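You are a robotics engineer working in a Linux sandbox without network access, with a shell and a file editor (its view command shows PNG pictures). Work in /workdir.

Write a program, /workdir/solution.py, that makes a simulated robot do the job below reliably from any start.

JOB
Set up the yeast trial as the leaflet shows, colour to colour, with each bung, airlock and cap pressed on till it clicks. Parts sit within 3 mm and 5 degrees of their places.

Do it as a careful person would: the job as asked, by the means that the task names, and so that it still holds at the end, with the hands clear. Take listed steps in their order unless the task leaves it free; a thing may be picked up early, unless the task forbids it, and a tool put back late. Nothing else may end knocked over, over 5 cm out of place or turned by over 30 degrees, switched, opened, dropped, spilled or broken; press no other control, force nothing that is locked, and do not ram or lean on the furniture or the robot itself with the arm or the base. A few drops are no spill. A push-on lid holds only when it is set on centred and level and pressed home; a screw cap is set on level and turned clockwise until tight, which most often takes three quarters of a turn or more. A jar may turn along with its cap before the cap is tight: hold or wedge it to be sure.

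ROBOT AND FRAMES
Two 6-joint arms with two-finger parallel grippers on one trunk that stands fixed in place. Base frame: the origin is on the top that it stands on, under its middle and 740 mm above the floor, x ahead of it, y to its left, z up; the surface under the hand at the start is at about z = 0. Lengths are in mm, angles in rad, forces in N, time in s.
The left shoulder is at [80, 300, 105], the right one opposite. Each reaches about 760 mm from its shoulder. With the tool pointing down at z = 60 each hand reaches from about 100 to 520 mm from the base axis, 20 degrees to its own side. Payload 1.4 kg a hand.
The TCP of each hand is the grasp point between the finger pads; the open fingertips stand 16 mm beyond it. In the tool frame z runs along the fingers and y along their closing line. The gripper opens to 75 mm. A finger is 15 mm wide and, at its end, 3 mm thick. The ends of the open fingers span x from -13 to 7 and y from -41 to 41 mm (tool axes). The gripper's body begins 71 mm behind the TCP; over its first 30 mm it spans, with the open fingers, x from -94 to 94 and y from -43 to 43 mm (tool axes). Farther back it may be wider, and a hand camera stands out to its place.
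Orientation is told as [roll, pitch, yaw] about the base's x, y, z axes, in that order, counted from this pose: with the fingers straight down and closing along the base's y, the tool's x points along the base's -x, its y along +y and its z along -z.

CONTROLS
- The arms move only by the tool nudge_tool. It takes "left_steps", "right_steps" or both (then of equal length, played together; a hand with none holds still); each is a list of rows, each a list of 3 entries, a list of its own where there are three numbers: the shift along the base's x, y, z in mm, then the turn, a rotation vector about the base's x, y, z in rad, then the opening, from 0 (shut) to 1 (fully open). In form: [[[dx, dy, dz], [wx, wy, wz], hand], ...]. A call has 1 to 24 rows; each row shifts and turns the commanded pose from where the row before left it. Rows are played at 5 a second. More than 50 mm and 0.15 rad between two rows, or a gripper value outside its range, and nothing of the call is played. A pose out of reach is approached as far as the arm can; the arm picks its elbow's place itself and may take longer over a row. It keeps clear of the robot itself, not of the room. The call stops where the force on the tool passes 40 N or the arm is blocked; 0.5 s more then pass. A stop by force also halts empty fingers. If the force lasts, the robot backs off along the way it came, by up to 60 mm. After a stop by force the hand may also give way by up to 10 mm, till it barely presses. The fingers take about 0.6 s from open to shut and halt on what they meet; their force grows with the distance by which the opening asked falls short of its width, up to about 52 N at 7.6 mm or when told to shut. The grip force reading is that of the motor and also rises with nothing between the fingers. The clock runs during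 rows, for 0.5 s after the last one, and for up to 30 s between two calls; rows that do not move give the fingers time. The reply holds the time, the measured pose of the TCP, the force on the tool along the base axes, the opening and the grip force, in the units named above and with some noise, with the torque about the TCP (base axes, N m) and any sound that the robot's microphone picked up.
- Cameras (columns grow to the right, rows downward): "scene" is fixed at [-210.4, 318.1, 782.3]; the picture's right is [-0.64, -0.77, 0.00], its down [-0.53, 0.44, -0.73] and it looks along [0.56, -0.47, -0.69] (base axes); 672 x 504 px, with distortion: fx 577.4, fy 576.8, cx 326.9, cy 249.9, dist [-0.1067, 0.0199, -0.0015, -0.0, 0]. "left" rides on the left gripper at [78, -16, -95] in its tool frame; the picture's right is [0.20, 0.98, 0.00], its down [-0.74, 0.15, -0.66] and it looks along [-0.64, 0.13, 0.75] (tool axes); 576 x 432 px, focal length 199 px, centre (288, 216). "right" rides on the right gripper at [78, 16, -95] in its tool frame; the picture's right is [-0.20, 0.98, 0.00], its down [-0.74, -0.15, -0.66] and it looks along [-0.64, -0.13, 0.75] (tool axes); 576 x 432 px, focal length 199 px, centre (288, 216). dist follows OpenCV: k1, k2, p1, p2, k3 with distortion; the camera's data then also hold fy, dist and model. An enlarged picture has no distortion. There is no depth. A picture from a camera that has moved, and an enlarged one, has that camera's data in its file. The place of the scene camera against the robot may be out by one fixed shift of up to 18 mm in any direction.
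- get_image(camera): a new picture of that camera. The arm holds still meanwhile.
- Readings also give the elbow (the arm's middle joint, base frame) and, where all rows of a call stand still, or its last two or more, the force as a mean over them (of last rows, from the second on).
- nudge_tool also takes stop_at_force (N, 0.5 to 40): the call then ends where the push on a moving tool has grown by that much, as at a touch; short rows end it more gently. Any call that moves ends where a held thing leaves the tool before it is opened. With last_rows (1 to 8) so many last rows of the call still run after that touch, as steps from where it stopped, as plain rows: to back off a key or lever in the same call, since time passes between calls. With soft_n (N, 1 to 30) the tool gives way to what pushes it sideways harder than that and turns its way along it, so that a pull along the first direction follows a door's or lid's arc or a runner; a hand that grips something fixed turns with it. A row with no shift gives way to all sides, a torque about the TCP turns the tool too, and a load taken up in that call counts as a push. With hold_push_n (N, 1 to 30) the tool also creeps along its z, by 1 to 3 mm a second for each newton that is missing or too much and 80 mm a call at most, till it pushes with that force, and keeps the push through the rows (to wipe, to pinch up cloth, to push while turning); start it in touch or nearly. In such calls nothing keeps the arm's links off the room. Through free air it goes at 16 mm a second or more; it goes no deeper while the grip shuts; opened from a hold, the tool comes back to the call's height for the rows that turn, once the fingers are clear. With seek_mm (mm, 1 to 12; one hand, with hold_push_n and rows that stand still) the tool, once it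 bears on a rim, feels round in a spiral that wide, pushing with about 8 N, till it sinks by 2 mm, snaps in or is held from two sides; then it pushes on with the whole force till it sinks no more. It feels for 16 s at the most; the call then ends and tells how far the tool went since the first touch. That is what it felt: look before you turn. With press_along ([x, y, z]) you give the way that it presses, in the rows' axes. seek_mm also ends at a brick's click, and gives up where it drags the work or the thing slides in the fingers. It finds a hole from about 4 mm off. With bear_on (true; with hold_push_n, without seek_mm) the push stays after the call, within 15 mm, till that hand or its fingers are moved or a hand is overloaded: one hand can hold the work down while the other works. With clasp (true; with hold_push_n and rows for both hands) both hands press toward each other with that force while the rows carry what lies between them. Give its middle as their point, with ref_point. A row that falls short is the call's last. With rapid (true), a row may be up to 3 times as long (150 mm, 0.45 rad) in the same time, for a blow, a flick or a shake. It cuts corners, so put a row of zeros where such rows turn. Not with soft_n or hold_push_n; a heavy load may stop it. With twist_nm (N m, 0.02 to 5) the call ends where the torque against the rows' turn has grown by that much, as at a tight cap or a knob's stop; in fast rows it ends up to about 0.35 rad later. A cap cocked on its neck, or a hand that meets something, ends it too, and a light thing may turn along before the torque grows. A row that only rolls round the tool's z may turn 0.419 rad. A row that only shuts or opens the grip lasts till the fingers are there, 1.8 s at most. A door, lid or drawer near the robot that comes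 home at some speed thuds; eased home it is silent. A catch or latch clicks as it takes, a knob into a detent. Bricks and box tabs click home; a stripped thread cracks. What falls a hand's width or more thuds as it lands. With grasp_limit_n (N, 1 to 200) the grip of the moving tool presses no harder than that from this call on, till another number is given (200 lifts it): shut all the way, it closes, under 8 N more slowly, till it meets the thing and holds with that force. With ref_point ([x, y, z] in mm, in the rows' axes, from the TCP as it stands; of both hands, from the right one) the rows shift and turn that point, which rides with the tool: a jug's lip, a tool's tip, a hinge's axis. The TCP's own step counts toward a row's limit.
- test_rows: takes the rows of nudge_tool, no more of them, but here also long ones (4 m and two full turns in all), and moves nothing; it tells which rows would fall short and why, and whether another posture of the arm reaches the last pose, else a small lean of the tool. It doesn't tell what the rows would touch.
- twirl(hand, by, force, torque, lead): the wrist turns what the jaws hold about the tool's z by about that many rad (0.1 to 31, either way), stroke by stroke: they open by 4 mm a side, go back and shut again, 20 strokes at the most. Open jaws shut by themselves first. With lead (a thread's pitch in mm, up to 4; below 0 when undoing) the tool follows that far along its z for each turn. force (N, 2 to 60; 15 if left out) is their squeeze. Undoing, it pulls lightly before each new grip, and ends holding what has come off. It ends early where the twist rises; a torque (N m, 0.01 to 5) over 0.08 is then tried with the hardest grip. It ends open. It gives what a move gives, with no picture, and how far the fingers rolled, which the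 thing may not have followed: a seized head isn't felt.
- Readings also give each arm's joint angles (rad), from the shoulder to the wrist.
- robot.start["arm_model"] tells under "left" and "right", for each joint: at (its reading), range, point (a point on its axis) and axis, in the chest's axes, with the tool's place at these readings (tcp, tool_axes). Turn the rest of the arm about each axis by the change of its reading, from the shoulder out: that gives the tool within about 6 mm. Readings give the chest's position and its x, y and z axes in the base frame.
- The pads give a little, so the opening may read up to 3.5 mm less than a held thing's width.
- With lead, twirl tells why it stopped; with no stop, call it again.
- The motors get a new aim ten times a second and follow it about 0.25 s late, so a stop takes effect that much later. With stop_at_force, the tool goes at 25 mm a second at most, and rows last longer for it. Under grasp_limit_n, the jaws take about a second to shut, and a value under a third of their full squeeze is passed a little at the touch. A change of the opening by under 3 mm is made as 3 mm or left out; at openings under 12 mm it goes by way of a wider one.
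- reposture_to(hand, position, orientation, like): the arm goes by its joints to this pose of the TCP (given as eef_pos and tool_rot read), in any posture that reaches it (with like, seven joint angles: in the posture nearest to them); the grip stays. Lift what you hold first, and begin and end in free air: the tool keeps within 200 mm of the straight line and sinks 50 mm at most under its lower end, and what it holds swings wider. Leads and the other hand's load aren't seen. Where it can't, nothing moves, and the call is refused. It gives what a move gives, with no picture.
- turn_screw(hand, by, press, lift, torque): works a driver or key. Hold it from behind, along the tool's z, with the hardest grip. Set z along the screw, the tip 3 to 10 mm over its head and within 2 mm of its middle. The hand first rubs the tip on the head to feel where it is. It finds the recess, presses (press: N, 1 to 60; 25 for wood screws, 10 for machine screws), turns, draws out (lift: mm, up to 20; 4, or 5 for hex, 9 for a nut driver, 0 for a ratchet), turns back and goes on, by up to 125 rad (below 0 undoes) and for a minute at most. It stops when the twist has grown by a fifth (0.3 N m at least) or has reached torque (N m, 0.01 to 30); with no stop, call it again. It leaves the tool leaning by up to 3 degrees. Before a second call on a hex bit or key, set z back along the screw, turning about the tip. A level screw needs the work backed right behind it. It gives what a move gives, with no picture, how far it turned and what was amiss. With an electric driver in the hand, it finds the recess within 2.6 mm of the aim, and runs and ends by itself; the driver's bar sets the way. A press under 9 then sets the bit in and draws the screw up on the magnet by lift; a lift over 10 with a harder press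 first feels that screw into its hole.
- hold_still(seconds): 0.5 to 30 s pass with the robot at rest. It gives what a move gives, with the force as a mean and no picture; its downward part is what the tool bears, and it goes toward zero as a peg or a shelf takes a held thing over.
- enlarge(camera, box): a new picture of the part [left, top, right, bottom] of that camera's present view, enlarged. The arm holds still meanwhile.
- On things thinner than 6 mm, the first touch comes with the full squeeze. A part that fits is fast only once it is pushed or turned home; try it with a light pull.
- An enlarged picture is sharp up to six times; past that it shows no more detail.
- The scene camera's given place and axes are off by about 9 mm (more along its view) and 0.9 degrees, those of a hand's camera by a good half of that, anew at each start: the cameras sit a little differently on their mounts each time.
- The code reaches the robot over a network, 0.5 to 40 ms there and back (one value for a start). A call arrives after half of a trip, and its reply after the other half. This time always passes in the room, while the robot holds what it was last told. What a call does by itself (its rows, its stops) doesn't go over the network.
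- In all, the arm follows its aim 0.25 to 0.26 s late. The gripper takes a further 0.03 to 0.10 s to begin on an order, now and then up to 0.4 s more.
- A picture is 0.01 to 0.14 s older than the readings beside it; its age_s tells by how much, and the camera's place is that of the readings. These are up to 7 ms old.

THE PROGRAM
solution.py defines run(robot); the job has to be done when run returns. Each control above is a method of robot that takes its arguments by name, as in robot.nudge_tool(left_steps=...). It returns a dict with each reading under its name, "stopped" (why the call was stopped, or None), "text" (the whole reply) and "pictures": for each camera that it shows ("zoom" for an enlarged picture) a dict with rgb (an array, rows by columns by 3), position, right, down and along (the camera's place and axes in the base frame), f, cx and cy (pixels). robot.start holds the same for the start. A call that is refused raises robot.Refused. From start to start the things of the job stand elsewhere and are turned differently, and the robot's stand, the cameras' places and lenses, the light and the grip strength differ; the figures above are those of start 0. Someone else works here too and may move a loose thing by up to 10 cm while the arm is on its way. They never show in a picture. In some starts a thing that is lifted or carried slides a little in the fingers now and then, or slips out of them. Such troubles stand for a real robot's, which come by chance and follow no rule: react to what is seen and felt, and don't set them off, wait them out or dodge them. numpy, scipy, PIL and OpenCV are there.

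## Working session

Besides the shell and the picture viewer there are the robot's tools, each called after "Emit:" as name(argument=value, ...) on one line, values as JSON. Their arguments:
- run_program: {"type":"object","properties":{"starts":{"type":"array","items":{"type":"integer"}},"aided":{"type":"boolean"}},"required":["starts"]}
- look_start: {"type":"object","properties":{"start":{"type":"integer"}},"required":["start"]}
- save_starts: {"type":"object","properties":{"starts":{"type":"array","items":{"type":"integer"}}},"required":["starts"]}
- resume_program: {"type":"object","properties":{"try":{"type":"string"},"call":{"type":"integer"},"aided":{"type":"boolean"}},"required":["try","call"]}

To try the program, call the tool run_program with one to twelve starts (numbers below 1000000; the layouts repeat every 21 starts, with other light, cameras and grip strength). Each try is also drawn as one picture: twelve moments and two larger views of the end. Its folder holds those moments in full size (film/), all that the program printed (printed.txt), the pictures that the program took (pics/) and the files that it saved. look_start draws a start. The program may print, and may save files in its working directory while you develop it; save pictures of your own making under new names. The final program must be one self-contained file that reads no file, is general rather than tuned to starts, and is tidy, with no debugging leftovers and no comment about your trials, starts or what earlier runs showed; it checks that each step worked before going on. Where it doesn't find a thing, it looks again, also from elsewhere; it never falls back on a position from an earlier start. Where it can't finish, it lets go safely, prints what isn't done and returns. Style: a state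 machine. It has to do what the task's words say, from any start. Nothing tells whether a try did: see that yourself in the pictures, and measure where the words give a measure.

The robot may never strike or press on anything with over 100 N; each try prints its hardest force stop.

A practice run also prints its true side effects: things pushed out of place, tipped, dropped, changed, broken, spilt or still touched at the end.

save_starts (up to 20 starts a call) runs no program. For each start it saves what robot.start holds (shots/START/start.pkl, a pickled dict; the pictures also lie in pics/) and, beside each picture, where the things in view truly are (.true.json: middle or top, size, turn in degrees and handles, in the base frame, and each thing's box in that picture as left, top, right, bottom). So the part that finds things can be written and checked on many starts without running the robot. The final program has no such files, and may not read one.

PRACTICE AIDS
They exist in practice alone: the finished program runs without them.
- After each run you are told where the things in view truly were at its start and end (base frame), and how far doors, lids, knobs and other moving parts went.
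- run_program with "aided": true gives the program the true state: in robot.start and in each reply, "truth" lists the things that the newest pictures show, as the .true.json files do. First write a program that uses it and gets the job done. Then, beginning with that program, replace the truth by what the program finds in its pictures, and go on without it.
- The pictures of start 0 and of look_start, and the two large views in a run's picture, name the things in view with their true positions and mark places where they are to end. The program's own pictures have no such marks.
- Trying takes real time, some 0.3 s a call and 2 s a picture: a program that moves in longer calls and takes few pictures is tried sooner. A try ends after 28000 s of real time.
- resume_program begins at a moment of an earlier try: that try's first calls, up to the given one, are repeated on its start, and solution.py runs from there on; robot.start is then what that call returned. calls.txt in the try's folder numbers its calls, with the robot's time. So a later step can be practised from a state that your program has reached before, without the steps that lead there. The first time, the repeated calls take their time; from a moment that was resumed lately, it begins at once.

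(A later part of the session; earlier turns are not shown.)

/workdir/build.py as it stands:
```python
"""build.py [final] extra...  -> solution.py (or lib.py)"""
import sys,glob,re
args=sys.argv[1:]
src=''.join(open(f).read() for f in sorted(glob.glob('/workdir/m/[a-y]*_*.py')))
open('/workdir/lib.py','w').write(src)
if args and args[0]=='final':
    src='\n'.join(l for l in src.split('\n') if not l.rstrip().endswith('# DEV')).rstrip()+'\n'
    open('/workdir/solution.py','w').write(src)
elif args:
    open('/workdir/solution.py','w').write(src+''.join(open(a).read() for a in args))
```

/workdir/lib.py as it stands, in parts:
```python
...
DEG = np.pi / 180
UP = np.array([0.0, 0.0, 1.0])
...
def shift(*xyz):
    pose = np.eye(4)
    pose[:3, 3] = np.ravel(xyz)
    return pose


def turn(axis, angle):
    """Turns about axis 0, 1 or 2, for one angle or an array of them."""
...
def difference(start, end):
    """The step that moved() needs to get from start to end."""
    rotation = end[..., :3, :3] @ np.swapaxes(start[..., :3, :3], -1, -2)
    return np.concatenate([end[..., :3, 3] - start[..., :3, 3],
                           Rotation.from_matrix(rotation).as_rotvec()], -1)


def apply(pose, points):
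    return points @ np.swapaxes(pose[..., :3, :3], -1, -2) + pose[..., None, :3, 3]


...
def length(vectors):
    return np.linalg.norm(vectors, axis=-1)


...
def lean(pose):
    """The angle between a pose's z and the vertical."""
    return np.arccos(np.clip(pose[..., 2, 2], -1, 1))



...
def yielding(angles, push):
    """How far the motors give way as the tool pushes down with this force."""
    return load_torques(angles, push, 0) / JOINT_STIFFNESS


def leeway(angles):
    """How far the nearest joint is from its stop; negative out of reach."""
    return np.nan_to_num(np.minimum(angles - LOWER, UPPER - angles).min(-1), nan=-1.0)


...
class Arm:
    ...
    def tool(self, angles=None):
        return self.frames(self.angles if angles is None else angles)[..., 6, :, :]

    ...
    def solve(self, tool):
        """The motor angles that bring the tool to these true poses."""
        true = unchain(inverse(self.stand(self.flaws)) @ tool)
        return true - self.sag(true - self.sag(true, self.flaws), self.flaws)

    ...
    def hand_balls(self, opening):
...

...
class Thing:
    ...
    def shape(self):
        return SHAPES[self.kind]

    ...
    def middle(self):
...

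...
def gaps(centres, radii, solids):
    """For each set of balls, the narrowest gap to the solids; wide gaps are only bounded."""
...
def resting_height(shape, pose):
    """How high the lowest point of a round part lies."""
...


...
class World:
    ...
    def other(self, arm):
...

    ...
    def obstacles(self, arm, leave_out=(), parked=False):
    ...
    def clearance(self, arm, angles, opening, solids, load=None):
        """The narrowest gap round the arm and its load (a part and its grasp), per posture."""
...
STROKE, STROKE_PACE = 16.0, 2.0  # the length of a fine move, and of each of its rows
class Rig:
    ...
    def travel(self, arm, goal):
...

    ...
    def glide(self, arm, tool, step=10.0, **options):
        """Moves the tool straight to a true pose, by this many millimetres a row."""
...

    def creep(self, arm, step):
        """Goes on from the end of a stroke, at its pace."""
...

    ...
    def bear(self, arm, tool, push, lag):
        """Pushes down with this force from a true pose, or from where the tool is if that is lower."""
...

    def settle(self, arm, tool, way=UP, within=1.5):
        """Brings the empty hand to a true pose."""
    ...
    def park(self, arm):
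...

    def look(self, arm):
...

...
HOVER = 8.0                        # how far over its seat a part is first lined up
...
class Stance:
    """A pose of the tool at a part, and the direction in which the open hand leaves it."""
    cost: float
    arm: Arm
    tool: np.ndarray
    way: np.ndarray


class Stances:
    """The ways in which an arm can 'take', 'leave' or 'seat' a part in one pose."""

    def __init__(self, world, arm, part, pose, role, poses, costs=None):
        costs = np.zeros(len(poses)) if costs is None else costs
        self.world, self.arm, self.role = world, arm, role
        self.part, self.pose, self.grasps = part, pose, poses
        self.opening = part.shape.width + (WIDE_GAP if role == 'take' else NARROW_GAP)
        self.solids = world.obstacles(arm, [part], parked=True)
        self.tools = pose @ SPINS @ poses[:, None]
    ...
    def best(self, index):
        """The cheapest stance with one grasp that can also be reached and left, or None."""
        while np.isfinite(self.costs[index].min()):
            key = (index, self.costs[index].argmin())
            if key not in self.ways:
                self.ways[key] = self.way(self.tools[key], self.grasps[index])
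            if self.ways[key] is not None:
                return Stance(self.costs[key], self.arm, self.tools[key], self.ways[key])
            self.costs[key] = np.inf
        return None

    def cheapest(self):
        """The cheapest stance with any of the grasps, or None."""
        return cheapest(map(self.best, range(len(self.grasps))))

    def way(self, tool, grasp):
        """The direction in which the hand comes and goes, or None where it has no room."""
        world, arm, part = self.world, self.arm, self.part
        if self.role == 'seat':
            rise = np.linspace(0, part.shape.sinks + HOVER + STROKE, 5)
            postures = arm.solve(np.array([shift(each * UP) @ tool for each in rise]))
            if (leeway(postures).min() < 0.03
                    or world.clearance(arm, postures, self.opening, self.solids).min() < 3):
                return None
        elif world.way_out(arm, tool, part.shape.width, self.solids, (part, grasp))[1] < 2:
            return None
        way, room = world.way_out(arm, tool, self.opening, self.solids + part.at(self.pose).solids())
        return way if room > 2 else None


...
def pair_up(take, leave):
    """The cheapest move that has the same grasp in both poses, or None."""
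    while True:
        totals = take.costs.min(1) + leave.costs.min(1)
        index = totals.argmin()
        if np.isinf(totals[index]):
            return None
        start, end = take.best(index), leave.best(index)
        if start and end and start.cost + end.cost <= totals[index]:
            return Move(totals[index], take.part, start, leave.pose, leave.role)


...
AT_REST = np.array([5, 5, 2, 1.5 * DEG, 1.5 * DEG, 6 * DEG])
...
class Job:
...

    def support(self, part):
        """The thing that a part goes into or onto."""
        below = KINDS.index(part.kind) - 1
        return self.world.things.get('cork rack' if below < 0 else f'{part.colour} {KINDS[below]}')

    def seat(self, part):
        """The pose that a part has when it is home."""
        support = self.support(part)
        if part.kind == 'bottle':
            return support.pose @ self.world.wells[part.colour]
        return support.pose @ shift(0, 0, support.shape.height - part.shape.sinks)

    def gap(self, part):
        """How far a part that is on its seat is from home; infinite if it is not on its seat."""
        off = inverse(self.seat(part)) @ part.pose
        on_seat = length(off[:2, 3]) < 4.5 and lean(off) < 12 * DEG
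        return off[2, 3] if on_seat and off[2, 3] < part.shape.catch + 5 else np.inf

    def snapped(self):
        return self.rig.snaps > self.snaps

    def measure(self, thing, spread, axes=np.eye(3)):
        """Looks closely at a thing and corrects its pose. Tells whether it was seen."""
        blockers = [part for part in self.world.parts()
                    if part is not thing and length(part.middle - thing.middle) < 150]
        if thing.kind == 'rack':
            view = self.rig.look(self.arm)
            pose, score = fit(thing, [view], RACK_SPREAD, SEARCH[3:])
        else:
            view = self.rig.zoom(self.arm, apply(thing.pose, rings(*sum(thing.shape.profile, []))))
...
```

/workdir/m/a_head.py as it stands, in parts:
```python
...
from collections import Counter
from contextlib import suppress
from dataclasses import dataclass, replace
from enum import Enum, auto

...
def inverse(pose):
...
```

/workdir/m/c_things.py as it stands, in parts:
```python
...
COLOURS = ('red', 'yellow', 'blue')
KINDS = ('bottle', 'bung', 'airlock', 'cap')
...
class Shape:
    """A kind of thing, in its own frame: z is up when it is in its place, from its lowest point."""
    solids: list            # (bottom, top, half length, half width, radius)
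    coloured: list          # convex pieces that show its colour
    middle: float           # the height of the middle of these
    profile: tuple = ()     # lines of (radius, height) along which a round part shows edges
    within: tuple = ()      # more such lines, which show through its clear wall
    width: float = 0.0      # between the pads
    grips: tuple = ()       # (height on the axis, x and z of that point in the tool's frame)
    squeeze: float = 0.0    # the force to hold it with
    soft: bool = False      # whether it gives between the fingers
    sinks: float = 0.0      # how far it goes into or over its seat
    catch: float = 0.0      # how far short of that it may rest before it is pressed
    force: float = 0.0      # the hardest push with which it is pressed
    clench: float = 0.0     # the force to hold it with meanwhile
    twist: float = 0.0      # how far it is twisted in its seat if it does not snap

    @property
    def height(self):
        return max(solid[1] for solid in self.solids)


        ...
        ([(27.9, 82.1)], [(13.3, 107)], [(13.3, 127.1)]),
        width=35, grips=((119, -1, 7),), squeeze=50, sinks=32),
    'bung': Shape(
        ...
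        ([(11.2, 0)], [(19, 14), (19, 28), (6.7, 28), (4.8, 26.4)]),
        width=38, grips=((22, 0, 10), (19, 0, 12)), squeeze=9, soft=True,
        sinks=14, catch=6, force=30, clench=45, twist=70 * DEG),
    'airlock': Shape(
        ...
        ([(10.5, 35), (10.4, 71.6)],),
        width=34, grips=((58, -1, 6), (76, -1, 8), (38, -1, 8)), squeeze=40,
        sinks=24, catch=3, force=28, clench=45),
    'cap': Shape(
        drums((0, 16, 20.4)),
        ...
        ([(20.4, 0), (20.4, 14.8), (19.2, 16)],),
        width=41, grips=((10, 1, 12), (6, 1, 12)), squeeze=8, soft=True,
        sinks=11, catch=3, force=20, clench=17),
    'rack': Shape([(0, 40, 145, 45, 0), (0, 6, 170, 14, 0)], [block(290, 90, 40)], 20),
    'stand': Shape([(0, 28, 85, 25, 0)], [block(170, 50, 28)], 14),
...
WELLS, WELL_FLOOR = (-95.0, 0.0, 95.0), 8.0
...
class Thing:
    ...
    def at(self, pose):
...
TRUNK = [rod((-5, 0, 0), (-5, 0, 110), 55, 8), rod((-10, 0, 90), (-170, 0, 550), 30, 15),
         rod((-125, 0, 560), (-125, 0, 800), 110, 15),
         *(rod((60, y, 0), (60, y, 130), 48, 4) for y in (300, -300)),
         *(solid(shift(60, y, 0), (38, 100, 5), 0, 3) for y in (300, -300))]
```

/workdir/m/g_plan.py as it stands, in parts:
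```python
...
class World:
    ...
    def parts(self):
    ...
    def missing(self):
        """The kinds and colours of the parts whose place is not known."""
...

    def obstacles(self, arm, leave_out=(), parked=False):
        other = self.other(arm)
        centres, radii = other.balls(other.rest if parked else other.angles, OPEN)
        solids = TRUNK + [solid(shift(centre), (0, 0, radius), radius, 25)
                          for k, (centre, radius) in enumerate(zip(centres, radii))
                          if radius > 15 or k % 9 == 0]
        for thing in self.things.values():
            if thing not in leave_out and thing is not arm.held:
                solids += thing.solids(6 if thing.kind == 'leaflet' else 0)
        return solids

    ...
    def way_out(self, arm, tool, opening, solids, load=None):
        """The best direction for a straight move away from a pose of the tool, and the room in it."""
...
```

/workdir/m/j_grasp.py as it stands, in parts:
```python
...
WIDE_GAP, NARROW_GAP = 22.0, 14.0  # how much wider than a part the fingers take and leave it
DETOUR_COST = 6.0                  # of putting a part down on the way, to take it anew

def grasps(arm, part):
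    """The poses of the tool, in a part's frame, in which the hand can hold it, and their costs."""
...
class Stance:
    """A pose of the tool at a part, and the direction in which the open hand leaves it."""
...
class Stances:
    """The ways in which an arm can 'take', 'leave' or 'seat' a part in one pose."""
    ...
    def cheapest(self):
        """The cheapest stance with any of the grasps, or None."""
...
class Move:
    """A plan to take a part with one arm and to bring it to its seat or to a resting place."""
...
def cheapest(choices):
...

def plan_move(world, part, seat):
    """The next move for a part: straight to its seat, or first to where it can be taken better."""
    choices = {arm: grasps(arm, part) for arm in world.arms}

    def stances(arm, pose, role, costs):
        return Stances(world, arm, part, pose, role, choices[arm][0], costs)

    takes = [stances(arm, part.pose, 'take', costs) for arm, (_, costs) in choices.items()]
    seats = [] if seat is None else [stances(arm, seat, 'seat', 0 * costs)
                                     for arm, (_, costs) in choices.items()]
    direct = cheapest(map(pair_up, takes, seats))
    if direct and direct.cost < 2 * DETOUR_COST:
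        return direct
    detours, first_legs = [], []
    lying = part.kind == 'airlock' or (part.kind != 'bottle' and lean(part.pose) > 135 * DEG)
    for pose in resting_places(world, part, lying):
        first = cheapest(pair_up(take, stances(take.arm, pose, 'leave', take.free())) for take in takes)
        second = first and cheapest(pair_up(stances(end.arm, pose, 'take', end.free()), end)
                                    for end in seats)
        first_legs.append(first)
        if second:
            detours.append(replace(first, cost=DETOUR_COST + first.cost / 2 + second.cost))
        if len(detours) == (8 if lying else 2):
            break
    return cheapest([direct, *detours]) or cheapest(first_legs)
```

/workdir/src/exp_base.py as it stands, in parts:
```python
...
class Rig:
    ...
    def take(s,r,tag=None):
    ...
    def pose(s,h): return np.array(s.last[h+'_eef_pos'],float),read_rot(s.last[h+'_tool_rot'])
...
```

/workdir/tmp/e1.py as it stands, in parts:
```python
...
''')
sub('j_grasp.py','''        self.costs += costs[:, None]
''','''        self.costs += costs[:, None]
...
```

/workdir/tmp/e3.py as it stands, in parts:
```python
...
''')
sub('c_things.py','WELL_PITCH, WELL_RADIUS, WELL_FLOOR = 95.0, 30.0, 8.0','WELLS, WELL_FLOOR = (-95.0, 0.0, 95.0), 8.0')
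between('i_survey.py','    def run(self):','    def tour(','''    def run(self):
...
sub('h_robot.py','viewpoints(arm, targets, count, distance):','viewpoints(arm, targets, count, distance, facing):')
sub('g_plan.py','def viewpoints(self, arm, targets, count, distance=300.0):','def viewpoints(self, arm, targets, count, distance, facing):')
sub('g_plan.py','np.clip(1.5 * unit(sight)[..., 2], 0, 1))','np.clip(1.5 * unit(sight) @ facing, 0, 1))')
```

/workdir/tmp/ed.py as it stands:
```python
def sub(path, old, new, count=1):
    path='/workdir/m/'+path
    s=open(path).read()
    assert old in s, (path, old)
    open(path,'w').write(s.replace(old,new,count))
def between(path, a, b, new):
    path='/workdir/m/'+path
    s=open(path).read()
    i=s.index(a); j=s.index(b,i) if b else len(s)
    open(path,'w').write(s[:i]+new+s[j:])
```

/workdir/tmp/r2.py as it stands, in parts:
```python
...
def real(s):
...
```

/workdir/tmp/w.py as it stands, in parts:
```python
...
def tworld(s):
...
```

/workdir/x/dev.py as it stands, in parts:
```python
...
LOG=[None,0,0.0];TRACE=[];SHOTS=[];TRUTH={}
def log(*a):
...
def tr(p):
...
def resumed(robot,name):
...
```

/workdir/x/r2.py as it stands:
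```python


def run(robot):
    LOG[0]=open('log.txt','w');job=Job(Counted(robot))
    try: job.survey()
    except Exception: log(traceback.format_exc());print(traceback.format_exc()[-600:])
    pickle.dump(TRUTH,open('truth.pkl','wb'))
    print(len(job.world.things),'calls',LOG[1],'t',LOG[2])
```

```bash
cd /workdir && cp -r m tmp/m_bak6 && cat > tmp/e.py <<'EOF'
from ed import *
sub('j_grasp.py', '''def plan_move(world, part, seat):''', '''def plan_drag(world, part):
    """A move that draws a far part nearer, under the tips of the shut fingers, or None."""
    lying, moves = lean(part.pose) > 45 * DEG, []
    top = part.middle * (1, 1, 2)
    for arm in world.arms:
        solids, hand = world.obstacles(arm, [part], parked=True), arm.hand_balls(0)
        x, y, _ = top - arm.foot[:3, 3]
        tools = np.array([turn(2, np.arctan2(y, x) + yaw * DEG) @ turn(1, np.pi - tilt * DEG)
                          @ turn(2, roll * DEG) for yaw, tilt, roll in
                          itertools.product((-20, 0, 20), range(20, 80, 6), range(-90, 91, 30))])
        tips = apply(tools, hand[hand[:, 2] > 0, :3]) - hand[hand[:, 2] > 0, 3:] * UP
        tools[:, :3, 3] = top - tips[range(len(tips)), tips[..., 2].argmin(1)]
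        tools = tools[gaps(apply(tools, hand[:, :3]), hand[:, 3], part.solids()) > -1]
        heading = part.pose[:2, 2] if lying else (x, y)
        for angle in np.arctan2(*heading[::-1]) + np.arange(0, 360, 180 if lying else 20) * DEG:
            step = DRAG_LENGTH * turn(2, angle)[:3, 0]
            gain = np.hypot(x, y) - np.hypot(x + step[0], y + step[1])
            path = np.array([shift(share * step) for share in (0, 0.25, 0.5, 0.75, 1)])
            balls = part.balls()
            if gain < 15 or gaps(apply(path[1:] @ part.pose, balls[:, :3]), balls[:, 3], solids).min() < 3:
                continue
            postures = arm.solve(path[:, None] @ tools)
            room = world.clearance(arm, postures.reshape(-1, 6), 0, solids).reshape(len(path), -1).min(0)
            costs = (60 / gain + 30 / np.clip(room, 1, 30)
                     + 0.2 / np.maximum(leeway(postures).min(0), 1e-3))
            if room[costs.argmin()] > 5:
                stance = Stance(costs.min(), arm, tools[costs.argmin()], UP)
                moves.append(Move(DETOUR_COST + stance.cost, part, stance, path[-1] @ part.pose, 'drag'))
    return cheapest(moves)


def plan_move(world, part, seat):''')
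sub('j_grasp.py', '''DETOUR_COST = 6.0 ''', '''DRAG_LENGTH = 70.0
DETOUR_COST = 6.0 ''')
EOF
PYTHONPATH=tmp python3 tmp/e.py; cat > tmp/d1.py <<'EOF'
from r2 import *
for s,n in ((113,'yellow airlock'),(113,'red cap'),(116,'blue airlock'),(118,'red airlock'),(19,'yellow airlock'),(19,'red cap')):
    W=real(s) if s>100 else tworld(s);p=W.things[n];print(s,n,p.middle.round(),p.pose[:3,2].round(2),LOG[1])
    for i in range(3):
        t0=time.time();m=plan_drag(W,p)
        if not m: print('  none');break
        a=m.take.arm;q=a.solve(m.take.tool);p.pose=m.goal
        print('  ',a.name,round(m.cost,1),(q/DEG).round(),'tilt',180-lean(m.take.tool)/DEG,p.middle.round(),round(time.time()-t0,1))
        if any(Stances(W,a,p,p.pose,'take',*grasps(a,p)).cheapest() for a in W.arms): print('   takeable');break
EOF
./py tmp/d1.py
```

```text
113 yellow airlock [735. -68.  16.] [ 0.6 -0.8 -0. ] 101Traceback (most recent call last):
  File "/workdir/tmp/d1.py", line 5, in <module>
    t0=time.time();m=plan_drag(W,p)
                     ~~~~~~~~~^^^^^
  File "/workdir/lib.py", line 1634, in plan_drag
    if room[costs.argmin()] > 5:
            ~~~~~~~~~~~~^^
ValueError: attempt to get argmin of an empty sequence
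```

```bash
cd /workdir && cat > tmp/e.py <<'EOF'
from ed import *
sub('j_grasp.py', '''    top = part.middle * (1, 1, 2)
''', '''    top = part.middle + UP * (part.shape.width / 2 if lying else part.shape.height / 2)
''')
EOF
PYTHONPATH=tmp python3 tmp/e.py; ./py tmp/d1.py
```

```text
113 yellow airlock [735. -68.  16.] [ 0.6 -0.8 -0. ] 101
   left 9.3 [-31.  73. -49.  -2.  21. -96.] tilt 68.00000000000001 [694. -11.  16.] 0.3
   left 8.7 [-23.  61. -40.  12.  -2. -55.] tilt 56.0 [653.  46.  16.] 0.2
   takeable
113 red cap [766. 244.   8.] [0. 0. 1.] 101
   left 10.8 [ -6.  60. -35.   9.  18. -69.] tilt 56.0 [709. 203.   8.] 1.0
   left 9.5 [-10.  60. -45.  32.  16. -43.] tilt 44.00000000000003 [648. 237.   8.] 1.1
   takeable
116 blue airlock [ 776. -327.   16.] [0.9 0.4 0. ] 103
   right 8.6 [-12.  71. -44.  -1.  26.  79.] tilt 68.00000000000001 [ 713. -357.   16.] 0.2
   takeable
118 red airlock [ 753. -352.   16.] [ 1.  -0.3 -0. ] 104
  none
19 yellow airlock [ 769. -329.   17.] [-1.  -0.1  0. ] 104
  none
19 red cap [ 704. -171.    8.] [0. 0. 1.] 104
   right 9.5 [ 12.  62. -51.  35. -14.  46.] tilt 44.00000000000003 [ 643. -137.    8.] 0.6
   takeable
```

```bash
cd /workdir && cat > x/e5.py <<'EOF'


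def run(robot):
    LOG[0]=open('log.txt','w');opts=open('/workdir/resume.txt').read().split()
    job=resumed(robot,opts[0]);W=job.world;rig=job.rig
    try:
        for n in ('red cap','red cap','yellow airlock','yellow airlock'):
            part=W.things[n];m=plan_drag(W,part);arm=job.arm=m.take.arm;take=m.take;job.part=part
            step=m.goal[:3,3]-part.pose[:3,3]
            log('drag',n,arm.name,step,arm.solve(take.tool)/DEG)
            rig.park(W.other(arm));arm.opening=0
            rig.travel(arm,arm.solve(shift(40*UP)@take.tool))
            off=take.tool[:3,3]-part.middle
            for h in (30,15):
                rig.glide(arm,shift(h*UP)@take.tool)
                job.measure(part,AT_REST);take.tool[:3,3]=part.middle+off
            rig.settle(arm,shift(HOVER*UP)@take.tool)
            rig.creep(arm,take.tool[:3,3]-arm.tool()[:3,3])
            lag=arm.lag();log('touch',difference(take.tool,arm.tool())[:3],arm.force)
            rig.bear(arm,take.tool,5,lag);log('bear',difference(take.tool,arm.tool())[:3],arm.force)
            for k in (0.3,0.6,1):
                rig.glide(arm,shift(k*step)@take.tool,3);rig.look(arm);log('pull',difference(take.tool,arm.tool())[:3],arm.force,tr(part))
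            part.pose=shift(arm.tool()[:2,3]-take.tool[:2,3],) @part.pose if 0 else shift(*(arm.tool()[:2,3]-take.tool[:2,3]),0)@part.pose
            arm.push=0;rig.glide(arm,shift(40*UP)@arm.tool(),5)
            if not job.measure(part,AT_REST*2): break
    except Exception: log(traceback.format_exc());print(traceback.format_exc()[-600:])
EOF
echo "/workdir/runs/029_start113/state.pkl" > resume.txt; python3 build.py x/dev.py x/e5.py; tail -3 runs/029_start113/calls.txt; cat runs/029_start113/log.txt | tail -22
```

```text
99 214.1 s get_image
100 216.5 s nudge_tool
101 216.5 s get_image
[101 216s] red False []
[101 216s] yellow True [('cap', 729.0, -63.0, 16.0, 0.4), ('airlock', 735.0, -68.0, 16.0, 0.9), ('cap', 483.0, -41.0, 9.0, 0.98), ('bung', 483.0, -41.0, 7.0, 0.64), ('cap', 261.0, -140.0, 13.0, 0.4), ('bung', 261.0, -140.0, 19.0, 0.94), ('bottle', 7.0, 165.0, 60.0, 0.88), ('bung', 511.0, 830.0, 17.0, 0.67), ('airlock', 506.0, 813.0, 14.0, 0.81), ('cap', 584.0, 512.0, 7.0, 0.44), ('bung', 347.0, 748.0, 20.0, 0.42), ('airlock', 346.0, 791.0, 11.0, 0.47)]
[101 216s] yellow False []
[101 216s] blue True [('cap', 583.0, -34.0, 9.0, 1.0), ('bung', 583.0, -34.0, 7.0, 0.59), ('airlock', 414.0, -127.0, 17.0, 0.81), ('cap', 344.0, 227.0, 18.0, 0.44), ('bung', 343.0, 226.0, 19.0, 0.99), ('bottle', 368.0, -39.0, 60.0, 0.86), ('bottle', 368.0, -39.0, 60.0, 0.89)]
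[101 216s] blue False []
[101 216s] level [ 0.   0.  -0.6] [ 0.   0.  -0.   0.2 -0.2 -0.1  0.3 -0.2 -0.   0.3 -0.3]
[101 216s] labels [[8.8, 0.0, 0.0], [0.0, 6.6, 1.8], [0.0, 0.0, 9.8]]
[101 216s] white leaflet [411.2 350.1 131.5] lean 60.0 
[101 216s] cork rack [410.4  70.   20. ] lean 0.0 
[101 216s] wood stand [698.4 149.5  14.7] lean 0.0 
[101 216s] red cap [766.2 244.    8.1] lean 0.0 T0:[755.0, 243.0, 8.0] tilt 0 yaw -24.0
[101 216s] red bung [ 90.7 -75.7  14.4] lean 0.0 T0:[80.0, -75.0, 14.0] tilt 0 yaw -41.0
[101 216s] red bottle [173.6  25.9  63.6] lean 0.0 T0:[164.0, 26.0, 64.0] tilt 0 yaw -115.0
[101 216s] red airlock [508.7 200.3  16.3] lean 90.0 T0:[498.0, 200.0, 17.0] tilt 90 yaw 139.0
[101 216s] yellow cap [483.2 -40.9   7.9] lean 0.0 T0:[473.0, -41.0, 8.0] tilt 0 yaw -65.0
[101 216s] yellow bung [ 260.7 -140.3   14.2] lean 0.0 T0:[250.0, -140.0, 14.0] tilt 0 yaw 160.0
[101 216s] yellow airlock [728.2 -57.9  15.6] lean 90.0 T0:[716.0, -58.0, 17.0] tilt 90 yaw 124.0
[101 216s] yellow bottle [  7.  164.6  63.8] lean 0.0 T0:[-3.0, 165.0, 64.0] tilt 0 yaw -108.0
[101 216s] blue cap [582.9 -34.2   7.9] lean 0.0 T0:[572.0, -34.0, 8.0] tilt 0 yaw -148.0
[101 216s] blue bung [342.7 225.9  14.4] lean 0.0 T0:[333.0, 226.0, 14.0] tilt 0 yaw 130.0
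[101 216s] blue bottle [367.8 -38.8  63.7] lean 0.0 T0:[357.0, -39.0, 64.0] tilt 0 yaw 169.0
[101 216s] blue airlock [ 425.7 -130.9   16.5] lean 90.0 T0:[415.0, -131.0, 17.0] tilt 90 yaw -22.0
```

Emit:
resume_program(try="029_start113", call=101, aided=true)

```text
start 113: the program ran to its end; ended at 246 s after 20 calls; force stops 0; side effects: none; picture: runs/030_start113/film.png
truly, at the start (base frame, mm): red trial bottle middle [164.0, 26.0, 64.0], turned -115.0 degrees; yellow trial bottle middle [-3.0, 165.0, 64.0], turned -108.0 degrees; blue trial bottle middle [357.0, -39.0, 64.0], turned 169.0 degrees; red bung middle [80.0, -75.0, 14.0], turned -41.0 degrees; red airlock middle [498.0, 200.0, 17.0], turned 139.0 degrees; red dust cap middle [755.0, 243.0, 8.0], turned -24.0 degrees; yellow bung middle [250.0, -140.0, 14.0], turned 160.0 degrees; yellow airlock middle [716.0, -58.0, 17.0], turned 124.0 degrees; yellow dust cap middle [473.0, -41.0, 8.0], turned -65.0 degrees; blue bung middle [333.0, 226.0, 14.0], turned 130.0 degrees; blue airlock middle [415.0, -131.0, 17.0], turned -22.0 degrees; blue dust cap middle [572.0, -34.0, 8.0], turned -148.0 degrees; leaflet middle [403.0, 374.0, 133.0], turned 1.0 degrees; airlock stand middle [690.0, 150.0, 14.0], turned 0.0 degrees
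truly, at the end (base frame, mm): red trial bottle middle [164.0, 26.0, 64.0], turned -115.0 degrees; yellow trial bottle middle [-3.0, 165.0, 64.0], turned -108.0 degrees; blue trial bottle middle [357.0, -39.0, 64.0], turned 169.0 degrees; red bung middle [80.0, -75.0, 14.0], turned -41.0 degrees; red airlock middle [498.0, 200.0, 17.0], turned 139.0 degrees; red dust cap middle [791.0, 265.0, 8.0], turned -22.0 degrees; yellow bung middle [250.0, -140.0, 14.0], turned 160.0 degrees; yellow airlock middle [716.0, -58.0, 17.0], turned 124.0 degrees; yellow dust cap middle [473.0, -41.0, 8.0], turned -65.0 degrees; blue bung middle [333.0, 226.0, 14.0], turned 130.0 degrees; blue airlock middle [415.0, -131.0, 17.0], turned -22.0 degrees; blue dust cap middle [572.0, -34.0, 8.0], turned -148.0 degrees; airlock stand middle [690.0, 150.0, 14.0], turned 0.0 degrees; leaflet middle [403.0, 374.0, 133.0], turned 1.0 degrees
```

```bash
cd /workdir && cat runs/030_start113/log.txt | cut -c1-220; ls runs/030_start113/fits runs/030_start113/pics
```

```text
[102 0s] drag red cap left [-57.  -40.6   0. ] [ -6.   60.3 -34.8   9.5  18.4 -69.3]
[105 224s]    measure red cap 0.78 1.0 [766.3 242.8   7.9] lean 0.6 d [ 0.2 -1.1 -0.1] T0:[755.0, 243.0, 8.0] tilt 0 yaw -24.0
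[107 225s]    measure red cap 0.75 1.0 [766.2 244.3   7.8] lean 0.4 d [-0.1  1.5 -0.1] T0:[755.0, 243.0, 8.0] tilt 0 yaw -24.0
[111 234s]    settle [0.2 1.3 1.5] [-0.3  0.3  0.4] 3 [-1.3  0.2 -1.6 -0.3  0.1  0.7]
[112 235s] touch [ 0.9 -0.2 -0.2] [ 2.  -0.8  1.7]
[113 236s] bear [1.  1.6 0.5] [2.3 0.6 3.9]
[115 238s] pull [-15.5  -6.3  -1.9] [4.6 1.2 7.4] T0:[755.0, 243.0, 8.0] tilt 0 yaw -24.0
[117 240s] pull [-43.3 -16.9 -16.7] [6.7 1.8 5.5] T0:[791.0, 265.0, 8.0] tilt 0 yaw -22.0
[119 243s] pull [-67.4 -31.3 -17.4] [5.9 4.3 6.4] T0:[791.0, 265.0, 8.0] tilt 0 yaw -22.0
[121 246s]    measure red cap 0.2 0.0 [694.  218.4   6.6] lean 4.3 d [-4.3  5.4 -1.2] T0:[791.0, 265.0, 8.0] tilt 0 yaw -22.0
runs/030_start113/fits:
0105_m_cap.jpg
0105_m_cap.pkl
0107_m_cap.jpg
0107_m_cap.pkl
0121_m_cap.jpg
0121_m_cap.pkl

runs/030_start113/pics:
127_left.json
127_left.png
131_zoom.json
131_zoom.png
133_zoom.json
133_zoom.png
143_left.json
143_left.png
145_left.json
145_left.png
147_left.json
147_left.png
149_zoom.json
149_zoom.png
```

```bash
cd /workdir && cp tmp/m_bak6/j_grasp.py m/j_grasp.py && cat > tmp/d2.py <<'EOF'
from r2 import *
def why(W,a,q,op,sol):
    c,r=a.balls(q,op);h=(c[:,2]-r)*np.where(r<4,3,1);g=gaps(c[:,None],r[:,None],sol)
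    return f'tab {h.min():.0f}(b{h.argmin()}/{len(r)} r{r[h.argmin()]:.0f}) obst {g.min():.0f}(b{g.argmin()})'
for s,n in ((113,'red cap'),(19,'red cap')):
    W=real(s) if s>100 else tworld(s);p=W.things[n];print(s,n,p.middle.round(),p.pose[:3,2].round(2))
    for a in W.arms:
        sol=W.obstacles(a,[p],parked=True)
        if length(p.middle[:2]-a.foot[:2,3])>780: continue
        for short in (0,6,12):
          for mis in (0,6,12,18):
            poses=np.array([shift(-short,0,h)@turn(0,m*DEG)@turn(1,np.pi-t)@shift(-1,0,-12) for h in (10,12,14) for t in np.arange(20,90,3)*DEG for m in {mis,-mis}])
            tools=(p.pose@turn(2,np.arange(0,360,5)*DEG)@poses[:,None]).reshape(-1,4,4)
            q=a.solve(tools);ok=(leeway(q)>.03);q=q[ok];tools=tools[ok]
            if not len(q): print(short,mis,'-');continue
            c=W.clearance(a,q,41+14,sol);i=c.argmax()
            print('  ',a.name,short,mis,f'{c[i]:.0f} tilt {180-lean(tools[i])/DEG:.0f} z {tools[i][2,3]:.0f}',(q[i]/DEG).round(),why(W,a,q[i],55,sol))
EOF
./py tmp/d2.py
```

```text
113 red cap [766. 244.   8.] [0. 0. 1.]
   left 0 0 -1 tilt 53 z 22 [ -7.  75. -68.  30.  10.  -4.] tab -1(b151/152 r22) obst 5(b0)
   left 0 6 1 tilt 53 z 22 [ -7.  73. -63.  27.  11. -12.] tab 1(b151/152 r22) obst 6(b0)
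   left 0 12 2 tilt 54 z 22 [ -4.  69. -55.  21.   1. -12.] tab 2(b151/152 r22) obst 4(b0)
   left 0 18 -4 tilt 52 z 22 [ -8.  75. -67.  30.   7.  22.] tab -4(b70/152 r2) obst -3(b151)
   left 6 0 -1 tilt 53 z 22 [ -8.  72. -63.  28.  15.  -8.] tab -1(b151/152 r22) obst 5(b151)
   left 6 6 1 tilt 53 z 22 [ -7.  68. -55.  23.  11. -12.] tab 1(b151/152 r22) obst 5(b151)
   left 6 12 4 tilt 51 z 22 [ -5.  72. -62.  29.   5. -16.] tab 5(b16/152 r2) obst 4(b0)
   left 6 18 -4 tilt 52 z 22 [ -9.  72. -63.  28.  11.  18.] tab -4(b70/152 r2) obst 7(b151)
   left 12 0 6 tilt 50 z 23 [ -6.  72. -63.  31.   6.  -1.] tab 7(b151/152 r22) obst 6(b0)
   left 12 6 6 tilt 50 z 20 [ -6.  70. -59.  28.   5.  -8.] tab 6(b151/152 r22) obst 6(b0)
   left 12 12 5 tilt 51 z 22 [ -5.  68. -54.  25.   5. -16.] tab 5(b16/152 r2) obst 7(b151)
   left 12 18 -4 tilt 50 z 23 [ -8.  74. -67.  33.   8.  21.] tab -4(b70/152 r2) obst -0(b151)
19 red cap [ 704. -171.    8.] [0. 0. 1.]
   right 0 0 15 tilt 44 z 23 [  8.  72. -68.  44.  18. -18.] tab 22(b151/152 r22) obst 15(b115)
   right 0 6 14 tilt 44 z 23 [  9.  67. -58.  38.  16. -25.] tab 14(b16/152 r2) obst 15(b151)
   right 0 12 5 tilt 42 z 24 [  9.  71. -68.  45.  17. -37.] tab 5(b16/152 r2) obst 15(b62)
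   right 0 18 -3 tilt 41 z 24 [  9.  71. -66.  46.  18. -49.] tab -3(b16/152 r2) obst 8(b61)
   right 6 0 11 tilt 44 z 23 [  8.  67. -58.  39.  18. -19.] tab 22(b151/152 r22) obst 11(b114)
   right 6 6 14 tilt 41 z 24 [ 10.  69. -62.  42.  11. -22.] tab 14(b16/152 r2) obst 16(b114)
   right 6 12 5 tilt 40 z 24 [ 12.  72. -70.  47.   1. -19.] tab 5(b16/152 r2) obst 19(b114)
   right 6 18 -3 tilt 39 z 24 [ 13.  72. -70.  48.   1. -30.] tab -3(b16/152 r2) obst 19(b62)
   right 12 0 7 tilt 41 z 24 [  8.  68. -62.  43.  13. -15.] tab 23(b70/152 r2) obst 7(b114)
   right 12 6 12 tilt 41 z 24 [  9.  65. -55.  39.  11. -22.] tab 14(b16/152 r2) obst 12(b114)
   right 12 12 5 tilt 40 z 24 [ 10.  68. -63.  45.  12. -33.] tab 5(b16/152 r2) obst 11(b61)
   right 12 18 -3 tilt 39 z 24 [  9.  71. -68.  50.  16. -49.] tab -3(b16/152 r2) obst 3(b61)
```

```bash
cd /workdir && cat > m/j_grasp.py <<'EOF'

# ---------------------------------------------------------------- choosing grasps

SPIN = 10 * DEG
SPINS = turn(2, np.arange(36) * SPIN)
HOVER = 8.0                        # how far over its seat a part is first lined up
WIDE_GAP, NARROW_GAP = 22.0, 14.0  # how much wider than a part the fingers take and leave it
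DETOUR_COST = 6.0                  # of putting a part down on the way, to take it anew


@dataclass
class Grasps:
    """Poses of the tool in a part's frame: before the fingers shut, and once they have turned it."""
    before: np.ndarray
    after: np.ndarray
    costs: np.ndarray
    width: float

    def shut(self, costs=0.0):
        return Grasps(self.after, self.after, np.zeros(len(self.after)) + costs, self.width)


def grasps(arm, part, grips, width, tilt_step=10, skews=(0,)):
    """The ways in which the hand fits round a part at these grips; the first grips cost least."""
    choices = list(itertools.product(enumerate(grips), range(-180, 180, tilt_step), skews))
    before, after = (np.array([shift(0, 0, height) @ turn(0, share * skew * DEG)
                               @ turn(1, np.pi - tilt * DEG) @ shift(-x, 0, -z)
                               for (_, (height, x, z)), tilt, skew in choices]) for share in (1, 0))
    costs, fits = np.array([0.6 * rank + abs(skew) / 12 for (rank, _), _, skew in choices]), True
    for poses, gap, least in ((before, WIDE_GAP, 3), (after, 2, 0)):
        hand = arm.hand_balls(width + gap)
        fits &= gaps(apply(poses, hand[:, :3]), hand[:, 3], part.at(np.eye(4)).solids()) > least
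    return Grasps(before[fits], after[fits], costs[fits], width)


def firm_grasps(arm, part):
    return grasps(arm, part, part.shape.grips, part.shape.width)


def stretched_grasps(arm, part):
    """Sets of grasps that reach farther, and are only good for bringing a part nearer."""
    skews = (0, -12, 12, -24, 24) if part.kind == 'airlock' else (0,)
    return [grasps(arm, part, grips, width, 3, skews) for width, *grips in part.shape.far_grips]


@dataclass
class Stance:
    """A pose of the tool at a part, and the direction in which the open hand leaves it."""
    cost: float
    arm: Arm
    tool: np.ndarray
    way: np.ndarray
    grasp: np.ndarray
    width: float


class Stances:
    """The ways in which an arm can 'take', 'leave' or 'seat' a part in one pose."""

    def __init__(self, world, arm, part, pose, role, choices):
        self.world, self.arm, self.role = world, arm, role
        self.part, self.pose, self.grasps = part, pose, choices
        self.opening = choices.width + (WIDE_GAP if role == 'take' else NARROW_GAP)
        self.solids = world.obstacles(arm, [part], parked=True)
        useful = np.isfinite(choices.costs)
        self.tools = pose @ SPINS @ choices.before[:, None]
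        angles, slant = np.full(self.tools.shape[:2] + (6,), np.nan), np.abs(self.tools[..., 2, 1])
        angles[useful] = arm.solve(self.tools[useful])
        valid = (leeway(angles) > 0.04) & (slant < 0.5)
        angles = angles[valid]
        room = world.clearance(arm, angles, self.opening, self.solids)
        push = max(3, part.shape.force * (role == 'seat'))
        self.costs, self.ways = np.full(valid.shape, np.inf), {}
        self.costs[valid] = (np.where(room > 3, 10 / np.clip(room, 3, 25), np.inf)
                             + 0.2 / leeway(angles) + 10 * slant[valid]
                             + length(yielding(angles, push) * (6, 6, 6, 6, 12, 12)))
        self.costs += choices.costs[:, None]
        if role == 'seat':
            ahead = [np.roll(np.isfinite(self.costs), k, 1)
                     for k in range(int(part.shape.twist / SPIN) + 1)]
            self.costs += 0.3 * (~np.logical_and.accumulate(ahead)).sum(0)

    def elsewhere(self, pose, role):
        """The stances in another pose of the part, with those grasps that are of use in this one."""
        choices = self.grasps.shut(np.where(np.isfinite(self.costs.min(1)), 0, np.inf))
        return Stances(self.world, self.arm, self.part, pose, role, choices)

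    def best(self, index):
        """The cheapest stance with one grasp that can also be reached and left, or None."""
        grasp = self.grasps.after[index]
        while np.isfinite(self.costs[index].min()):
            key = (index, self.costs[index].argmin())
            if key not in self.ways:
                self.ways[key] = self.way(self.tools[key], grasp)
            if self.ways[key] is not None:
                return Stance(self.costs[key], self.arm, self.tools[key], self.ways[key], grasp,
                              self.grasps.width)
            self.costs[key] = np.inf
        return None

    def cheapest(self):
        """The cheapest stance with any of the grasps, or None."""
        while np.isfinite(least := self.costs.min(initial=np.inf)):
            stance = self.best(self.costs.min(1).argmin())
            if stance and stance.cost <= least:
                return stance
        return None

    def way(self, tool, grasp):
        """The direction in which the hand comes and goes, or None where it has no room."""
        world, arm, part = self.world, self.arm, self.part
        if self.role == 'seat':
            rise = np.linspace(0, part.shape.sinks + HOVER + STROKE, 5)
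            postures = arm.solve(np.array([shift(each * UP) @ tool for each in rise]))
            if (leeway(postures).min() < 0.03
                    or world.clearance(arm, postures, self.opening, self.solids).min() < 3):
                return None
        elif world.way_out(arm, tool, self.grasps.width, self.solids, (part, grasp))[1] < 2:
            return None
        way, room = world.way_out(arm, tool, self.opening, self.solids + part.at(self.pose).solids())
        return way if room > 2 else None


# ---------------------------------------------------------------- planning moves

@dataclass
class Move:
    """A plan to take a part with one arm and to 'seat', 'refit' or 'leave' it at a goal."""
    cost: float
    part: Thing
    take: Stance
    goal: np.ndarray
    role: str


def cheapest(choices):
    return min(filter(None, choices), key=lambda choice: choice.cost, default=None)


def pair_up(take, leave):
    """The cheapest move that has the same grasp in both poses, or None."""
    while True:
        totals = take.costs.min(1) + leave.costs.min(1)
        index = totals.argmin()
        if np.isinf(totals[index]):
            return None
        start, end = take.best(index), leave.best(index)
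        if start and end and start.cost + end.cost <= totals[index]:
            return Move(totals[index], take.part, start, leave.pose, leave.role)


def resting_places(world, part):
    """Poses on roomy spots between the arms; lying for an airlock or a part that is upside down."""
    lying = part.kind == 'airlock' or (part.kind != 'bottle' and lean(part.pose) > 135 * DEG)
    solids = TRUNK + [each for thing in world.things.values() for each in thing.solids()
                      if all(thing is not arm.held for arm in world.arms)]
    spots = np.array(list(itertools.product(range(160, 461, 30), range(-450, 451, 30), [0.0])))
    room = gaps(spots[:, None] + 15 * UP, 0, solids)
    worth = np.minimum(room, 100) - 0.15 * length(spots - (300, 0, 0)) - 999 * (room < 58)
    for _ in range(8):
        spot = spots[worth.argmax()]
        if worth.max() < -500:
            return
        worth[length(spots - spot) < 110] = -999
        for yaw in range(0, 360, 30) if lying else (0,):
            pose = (shift(spot) @ turn(2, yaw * DEG) @ turn(1, lying * np.pi / 2)
                    @ shift(0, 0, -part.shape.height / 2))
            yield shift(0, 0, -resting_height(part.shape, pose)) @ pose


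def plan_seating(world, part):
    """The move that brings a part to its seat, or takes hold of it there if it is not yet home."""
    seat, balls = world.seat(part), part.balls()
    loose = [each for other in world.parts() if not other.home and other is not part
             for each in other.solids()]
    if gaps(apply(seat, balls[:, :3])[None], balls[:, 3], TRUNK + loose)[0] < 0:
        return None
    role = 'take' if np.isinf(world.gap(part)) else 'seat'
    takes = [Stances(world, arm, part, part.pose, role, firm_grasps(arm, part)) for arm in world.arms]
    if role == 'take':
        return cheapest(pair_up(take, take.elsewhere(seat, 'seat')) for take in takes)
    stance = cheapest(take.cheapest() for take in takes)
    return stance and Move(0.0, part, stance, seat, 'refit')


def plan_detour(world, part):
    """A move to a resting place; if it can be, to one from which the part can later be seated."""
    def usable(choices):
        takes = (Stances(world, arm, part, part.pose, 'take', each)
                 for arm in world.arms for each in choices(arm, part))
        return [take for take in takes if take.cheapest()]

    takes = usable(lambda *both: [firm_grasps(*both)]) or usable(stretched_grasps)
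    later, moves = world.foreseen(part), []
    seats = [Stances(later, arm, part, later.seat(part), 'seat', firm_grasps(arm, part))
             for arm in world.arms]
    for pose in resting_places(world, part):
        first = cheapest(pair_up(take, take.elsewhere(pose, 'leave')) for take in takes)
        if first:
            second = cheapest(pair_up(seat.elsewhere(pose, 'take'), seat) for seat in seats)
            moves.append(replace(first, cost=DETOUR_COST + first.cost / 2 + (second.cost if second else 99)))
        if sum(move.cost < 99 for move in moves) == (8 if lean(pose) > DEG else 2):
            break
    return cheapest(moves)


def plan_ahead(world, part):
    """A detour for a part that will be hard to seat from where it is when its turn comes."""
    direct = plan_seating(world.foreseen(part), part)
    if direct and direct.cost < 2 * DETOUR_COST:
        return None
    move = cheapest([direct, plan_detour(world, part)])
    return None if move is direct else move
EOF
cat > tmp/e.py <<'EOF'
from ed import *
sub('a_head.py', 'from contextlib import suppress\n', 'from contextlib import suppress\nfrom copy import copy\n')
sub('c_things.py', '''    squeeze: float = 0.0 ''', '''    far_grips: tuple = ()   # (a width, and grips of that width) for a part that is hard to reach
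    squeeze: float = 0.0 ''')
sub('c_things.py', '''width=35, grips=((119, -1, 7),), squeeze=50, sinks=32),''', '''width=35, grips=((119, -1, 7),), far_grips=[(35, (119, -1, 11))], squeeze=50, sinks=32),''')
sub('c_things.py', '''        width=38, grips=((22, 0, 10), (19, 0, 12)), squeeze=9, soft=True,
        sinks=14,''', '''        width=38, grips=((22, 0, 10), (19, 0, 12)), far_grips=[(38, (21, 0, 12), (21, -3, 17))],
        squeeze=9, soft=True, sinks=14,''')
sub('c_things.py', '''(38, -1, 8)), squeeze=40,
        sinks=24,''', '''(38, -1, 8)),
        far_grips=[(34, (52, -1, 12), (36, -1, 12), (81, -1, 12)), (9, (13, -1, 12), (7, -1, 12))],
        squeeze=40, sinks=24,''')
sub('c_things.py', '''(6, 1, 12)), squeeze=8, soft=True,
        sinks=11,''', '''(6, 1, 12)),
        far_grips=[(41, (11, 1, 12), (11, -3, 16.5), (11, -7, 21))],
        squeeze=8, soft=True, sinks=11,''')
sub('g_plan.py', '''    def obstacles(self''', '''    def support(self, part):
        """The thing that a part goes into or onto."""
        below = KINDS.index(part.kind) - 1
        return self.things.get('cork rack' if below < 0 else f'{part.colour} {KINDS[below]}')

    def seat(self, part):
        """The pose that a part has when it is home."""
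        support = self.support(part)
        if part.kind == 'bottle':
            return support.pose @ self.wells[part.colour]
        return support.pose @ shift(0, 0, support.shape.height - part.shape.sinks)

    def gap(self, part):
        """How far a part that is on its seat is from home; infinite if it is not on its seat."""
        off = inverse(self.seat(part)) @ part.pose
        on_seat = length(off[:2, 3]) < 4.5 and lean(off) < 12 * DEG
        return off[2, 3] if on_seat and off[2, 3] < part.shape.catch + 5 else np.inf

    def foreseen(self, part):
        """The world as it may be when a part's turn comes: all others up to its kind are home."""
        later = copy(self)
        later.things = dict(self.things)
        for kind, colour in itertools.product(KINDS[:KINDS.index(part.kind) + 1], COLOURS):
            other = Thing(kind, colour, np.eye(4), home=True)
            if str(other) != str(part):
                other.pose, later.things[str(other)] = later.seat(other), other
        return later

    def obstacles(self''')
EOF
PYTHONPATH=tmp python3 tmp/e.py; cat > tmp/p1.py <<'EOF'
from r2 import *
def desc(m):
    g=m.take.grasp
    al=np.degrees(np.arctan2(length(g[:2,2])*np.sign(-g[2,0]),-g[2,2]))
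    x='' if m.role=='seat' else f" w{m.take.width} h{g[2,3]:.0f} {m.part.kind} @{m.goal[0,3]:.0f},{m.goal[1,3]:.0f}"
    return f"{m.take.arm.name[0]}{al:.0f}{dict(seat='',leave='>')[m.role]}({m.cost:.0f}{x})"
for s in map(int,sys.argv[1:]):
    W=real(s) if s>100 else tworld(s);out=[];t0=time.time()
    if s==114: W.wells={c:shift(x*np.sign(W.wells['red'][0,3] or 1),0,WELL_FLOOR) for c,x in zip(COLOURS,(95,0,-95))}
    for k,c in W.missing(): W.things[f'{c} {k}']=Thing(k,c,shift(-300,0,0))
    fine=set()
    for i in range(24):
        m=None
        for p in W.parts():
            if not p.home and p.pose[0,3]>-299 and p not in fine:
                m=plan_ahead(W,p)
                if m: break
        for k in KINDS:
            due=[p for p in W.parts() if p.kind==k and not p.home and (k=='bottle' or W.support(p).home)]
            for p in due:
                if p.pose[0,3]<-299: p.pose=W.seat(p);p.home=True
            m=m or cheapest(plan_seating(W,p) for p in due if not p.home)
        if m is None: break
        out.append(m.part.colour[0]+':'+desc(m));m.part.pose=m.goal;m.part.home=m.role=='seat'
    print(s,' '.join(out),'LEFT',[str(p) for p in W.parts() if not p.home],round(time.time()-t0),flush=True)
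EOF
(./py tmp/p1.py 107 113 114 19 > tmp/o1.txt 2>&1 & sleep 1; ./py tmp/p1.py 116 118 121 123 > tmp/o2.txt 2>&1; wait; cat tmp/o1.txt tmp/o2.txt)
```

```text
107 b:r-70>(11 w34 h61 airlock @272,188) r:l40(2) b:r30(2) y:l50(2) y:r20(3) r:l20(3) b:r40(4) b:l90(4) y:r90(4) r:r90(4) b:r30(3) r:r30(3) y:r30(4) LEFT [] 41
113 b:r30>(11 w41 h21 cap @190,-90) r:r40(2) b:l40(2) y:r60(2) y:l20(3) r:r30(4) b:l30(4) r:l100(5) b:l-50(6) b:l40(4) LEFT ['red cap', 'yellow cap', 'yellow airlock'] 85
114 b:r-81>(12 w9 h16 airlock @176,180) b:r40(2) y:r40(2) r:l40(2) r:l30(4) b:r30(4) y:l40(4) b:l90(4) y:r90(4) r:r90(4) b:r30(3) r:r30(3) y:r30(4) LEFT [] 45
19 r:r45>(11 w41 h20 cap @160,30) y:r40(2) r:l40(2) b:r40(2) r:l20(3) b:r20(3) y:l40(4) b:r-60(6) r:r100(8) r:r30(3) b:r30(4) LEFT ['yellow airlock', 'yellow cap'] 105
116 y:r-78>(12 w9 h16 airlock @288,-112) b:r138>(12 w9 h-3 airlock @272,-412) r:l40(2) b:r50(2) y:l50(2) r:r20(3) y:r20(3) b:r30(3) b:r90(4) y:r90(4) r:r100(10) r:r30(3) b:r40(4) y:r40(4) LEFT [] 60
118 r:r141>(13 w34 h42 airlock @182,98) b:l120>(13 w34 h71 airlock @206,240) y:r40(2) r:l30(2) b:l60(2) r:r20(3) y:r20(3) b:r50(5) b:l90(4) r:l90(4) y:r90(4) y:r30(3) r:r30(3) b:r30(4) LEFT [] 45
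121 y:r-60>(11 w34 h62 airlock @250,254) r:l40(2) y:r40(2) b:r40(2) y:r10(3) r:r10(3) b:r30(4) y:l90(4) r:r90(4) b:r90(7) r:r30(3) y:r30(4) b:r40(4) LEFT [] 38
123 y:r110>(12 w34 h72 airlock @318,52) b:l50>(10 w38 h28 bung @250,-90) y:r40(2) r:r30(2) b:l80(2) b:r20(3) r:r20(3) y:r20(3) y:l90(4) b:r-50(6) r:r-80(8) r:r30(3) y:r30(3) b:r30(3) LEFT [] 34
```

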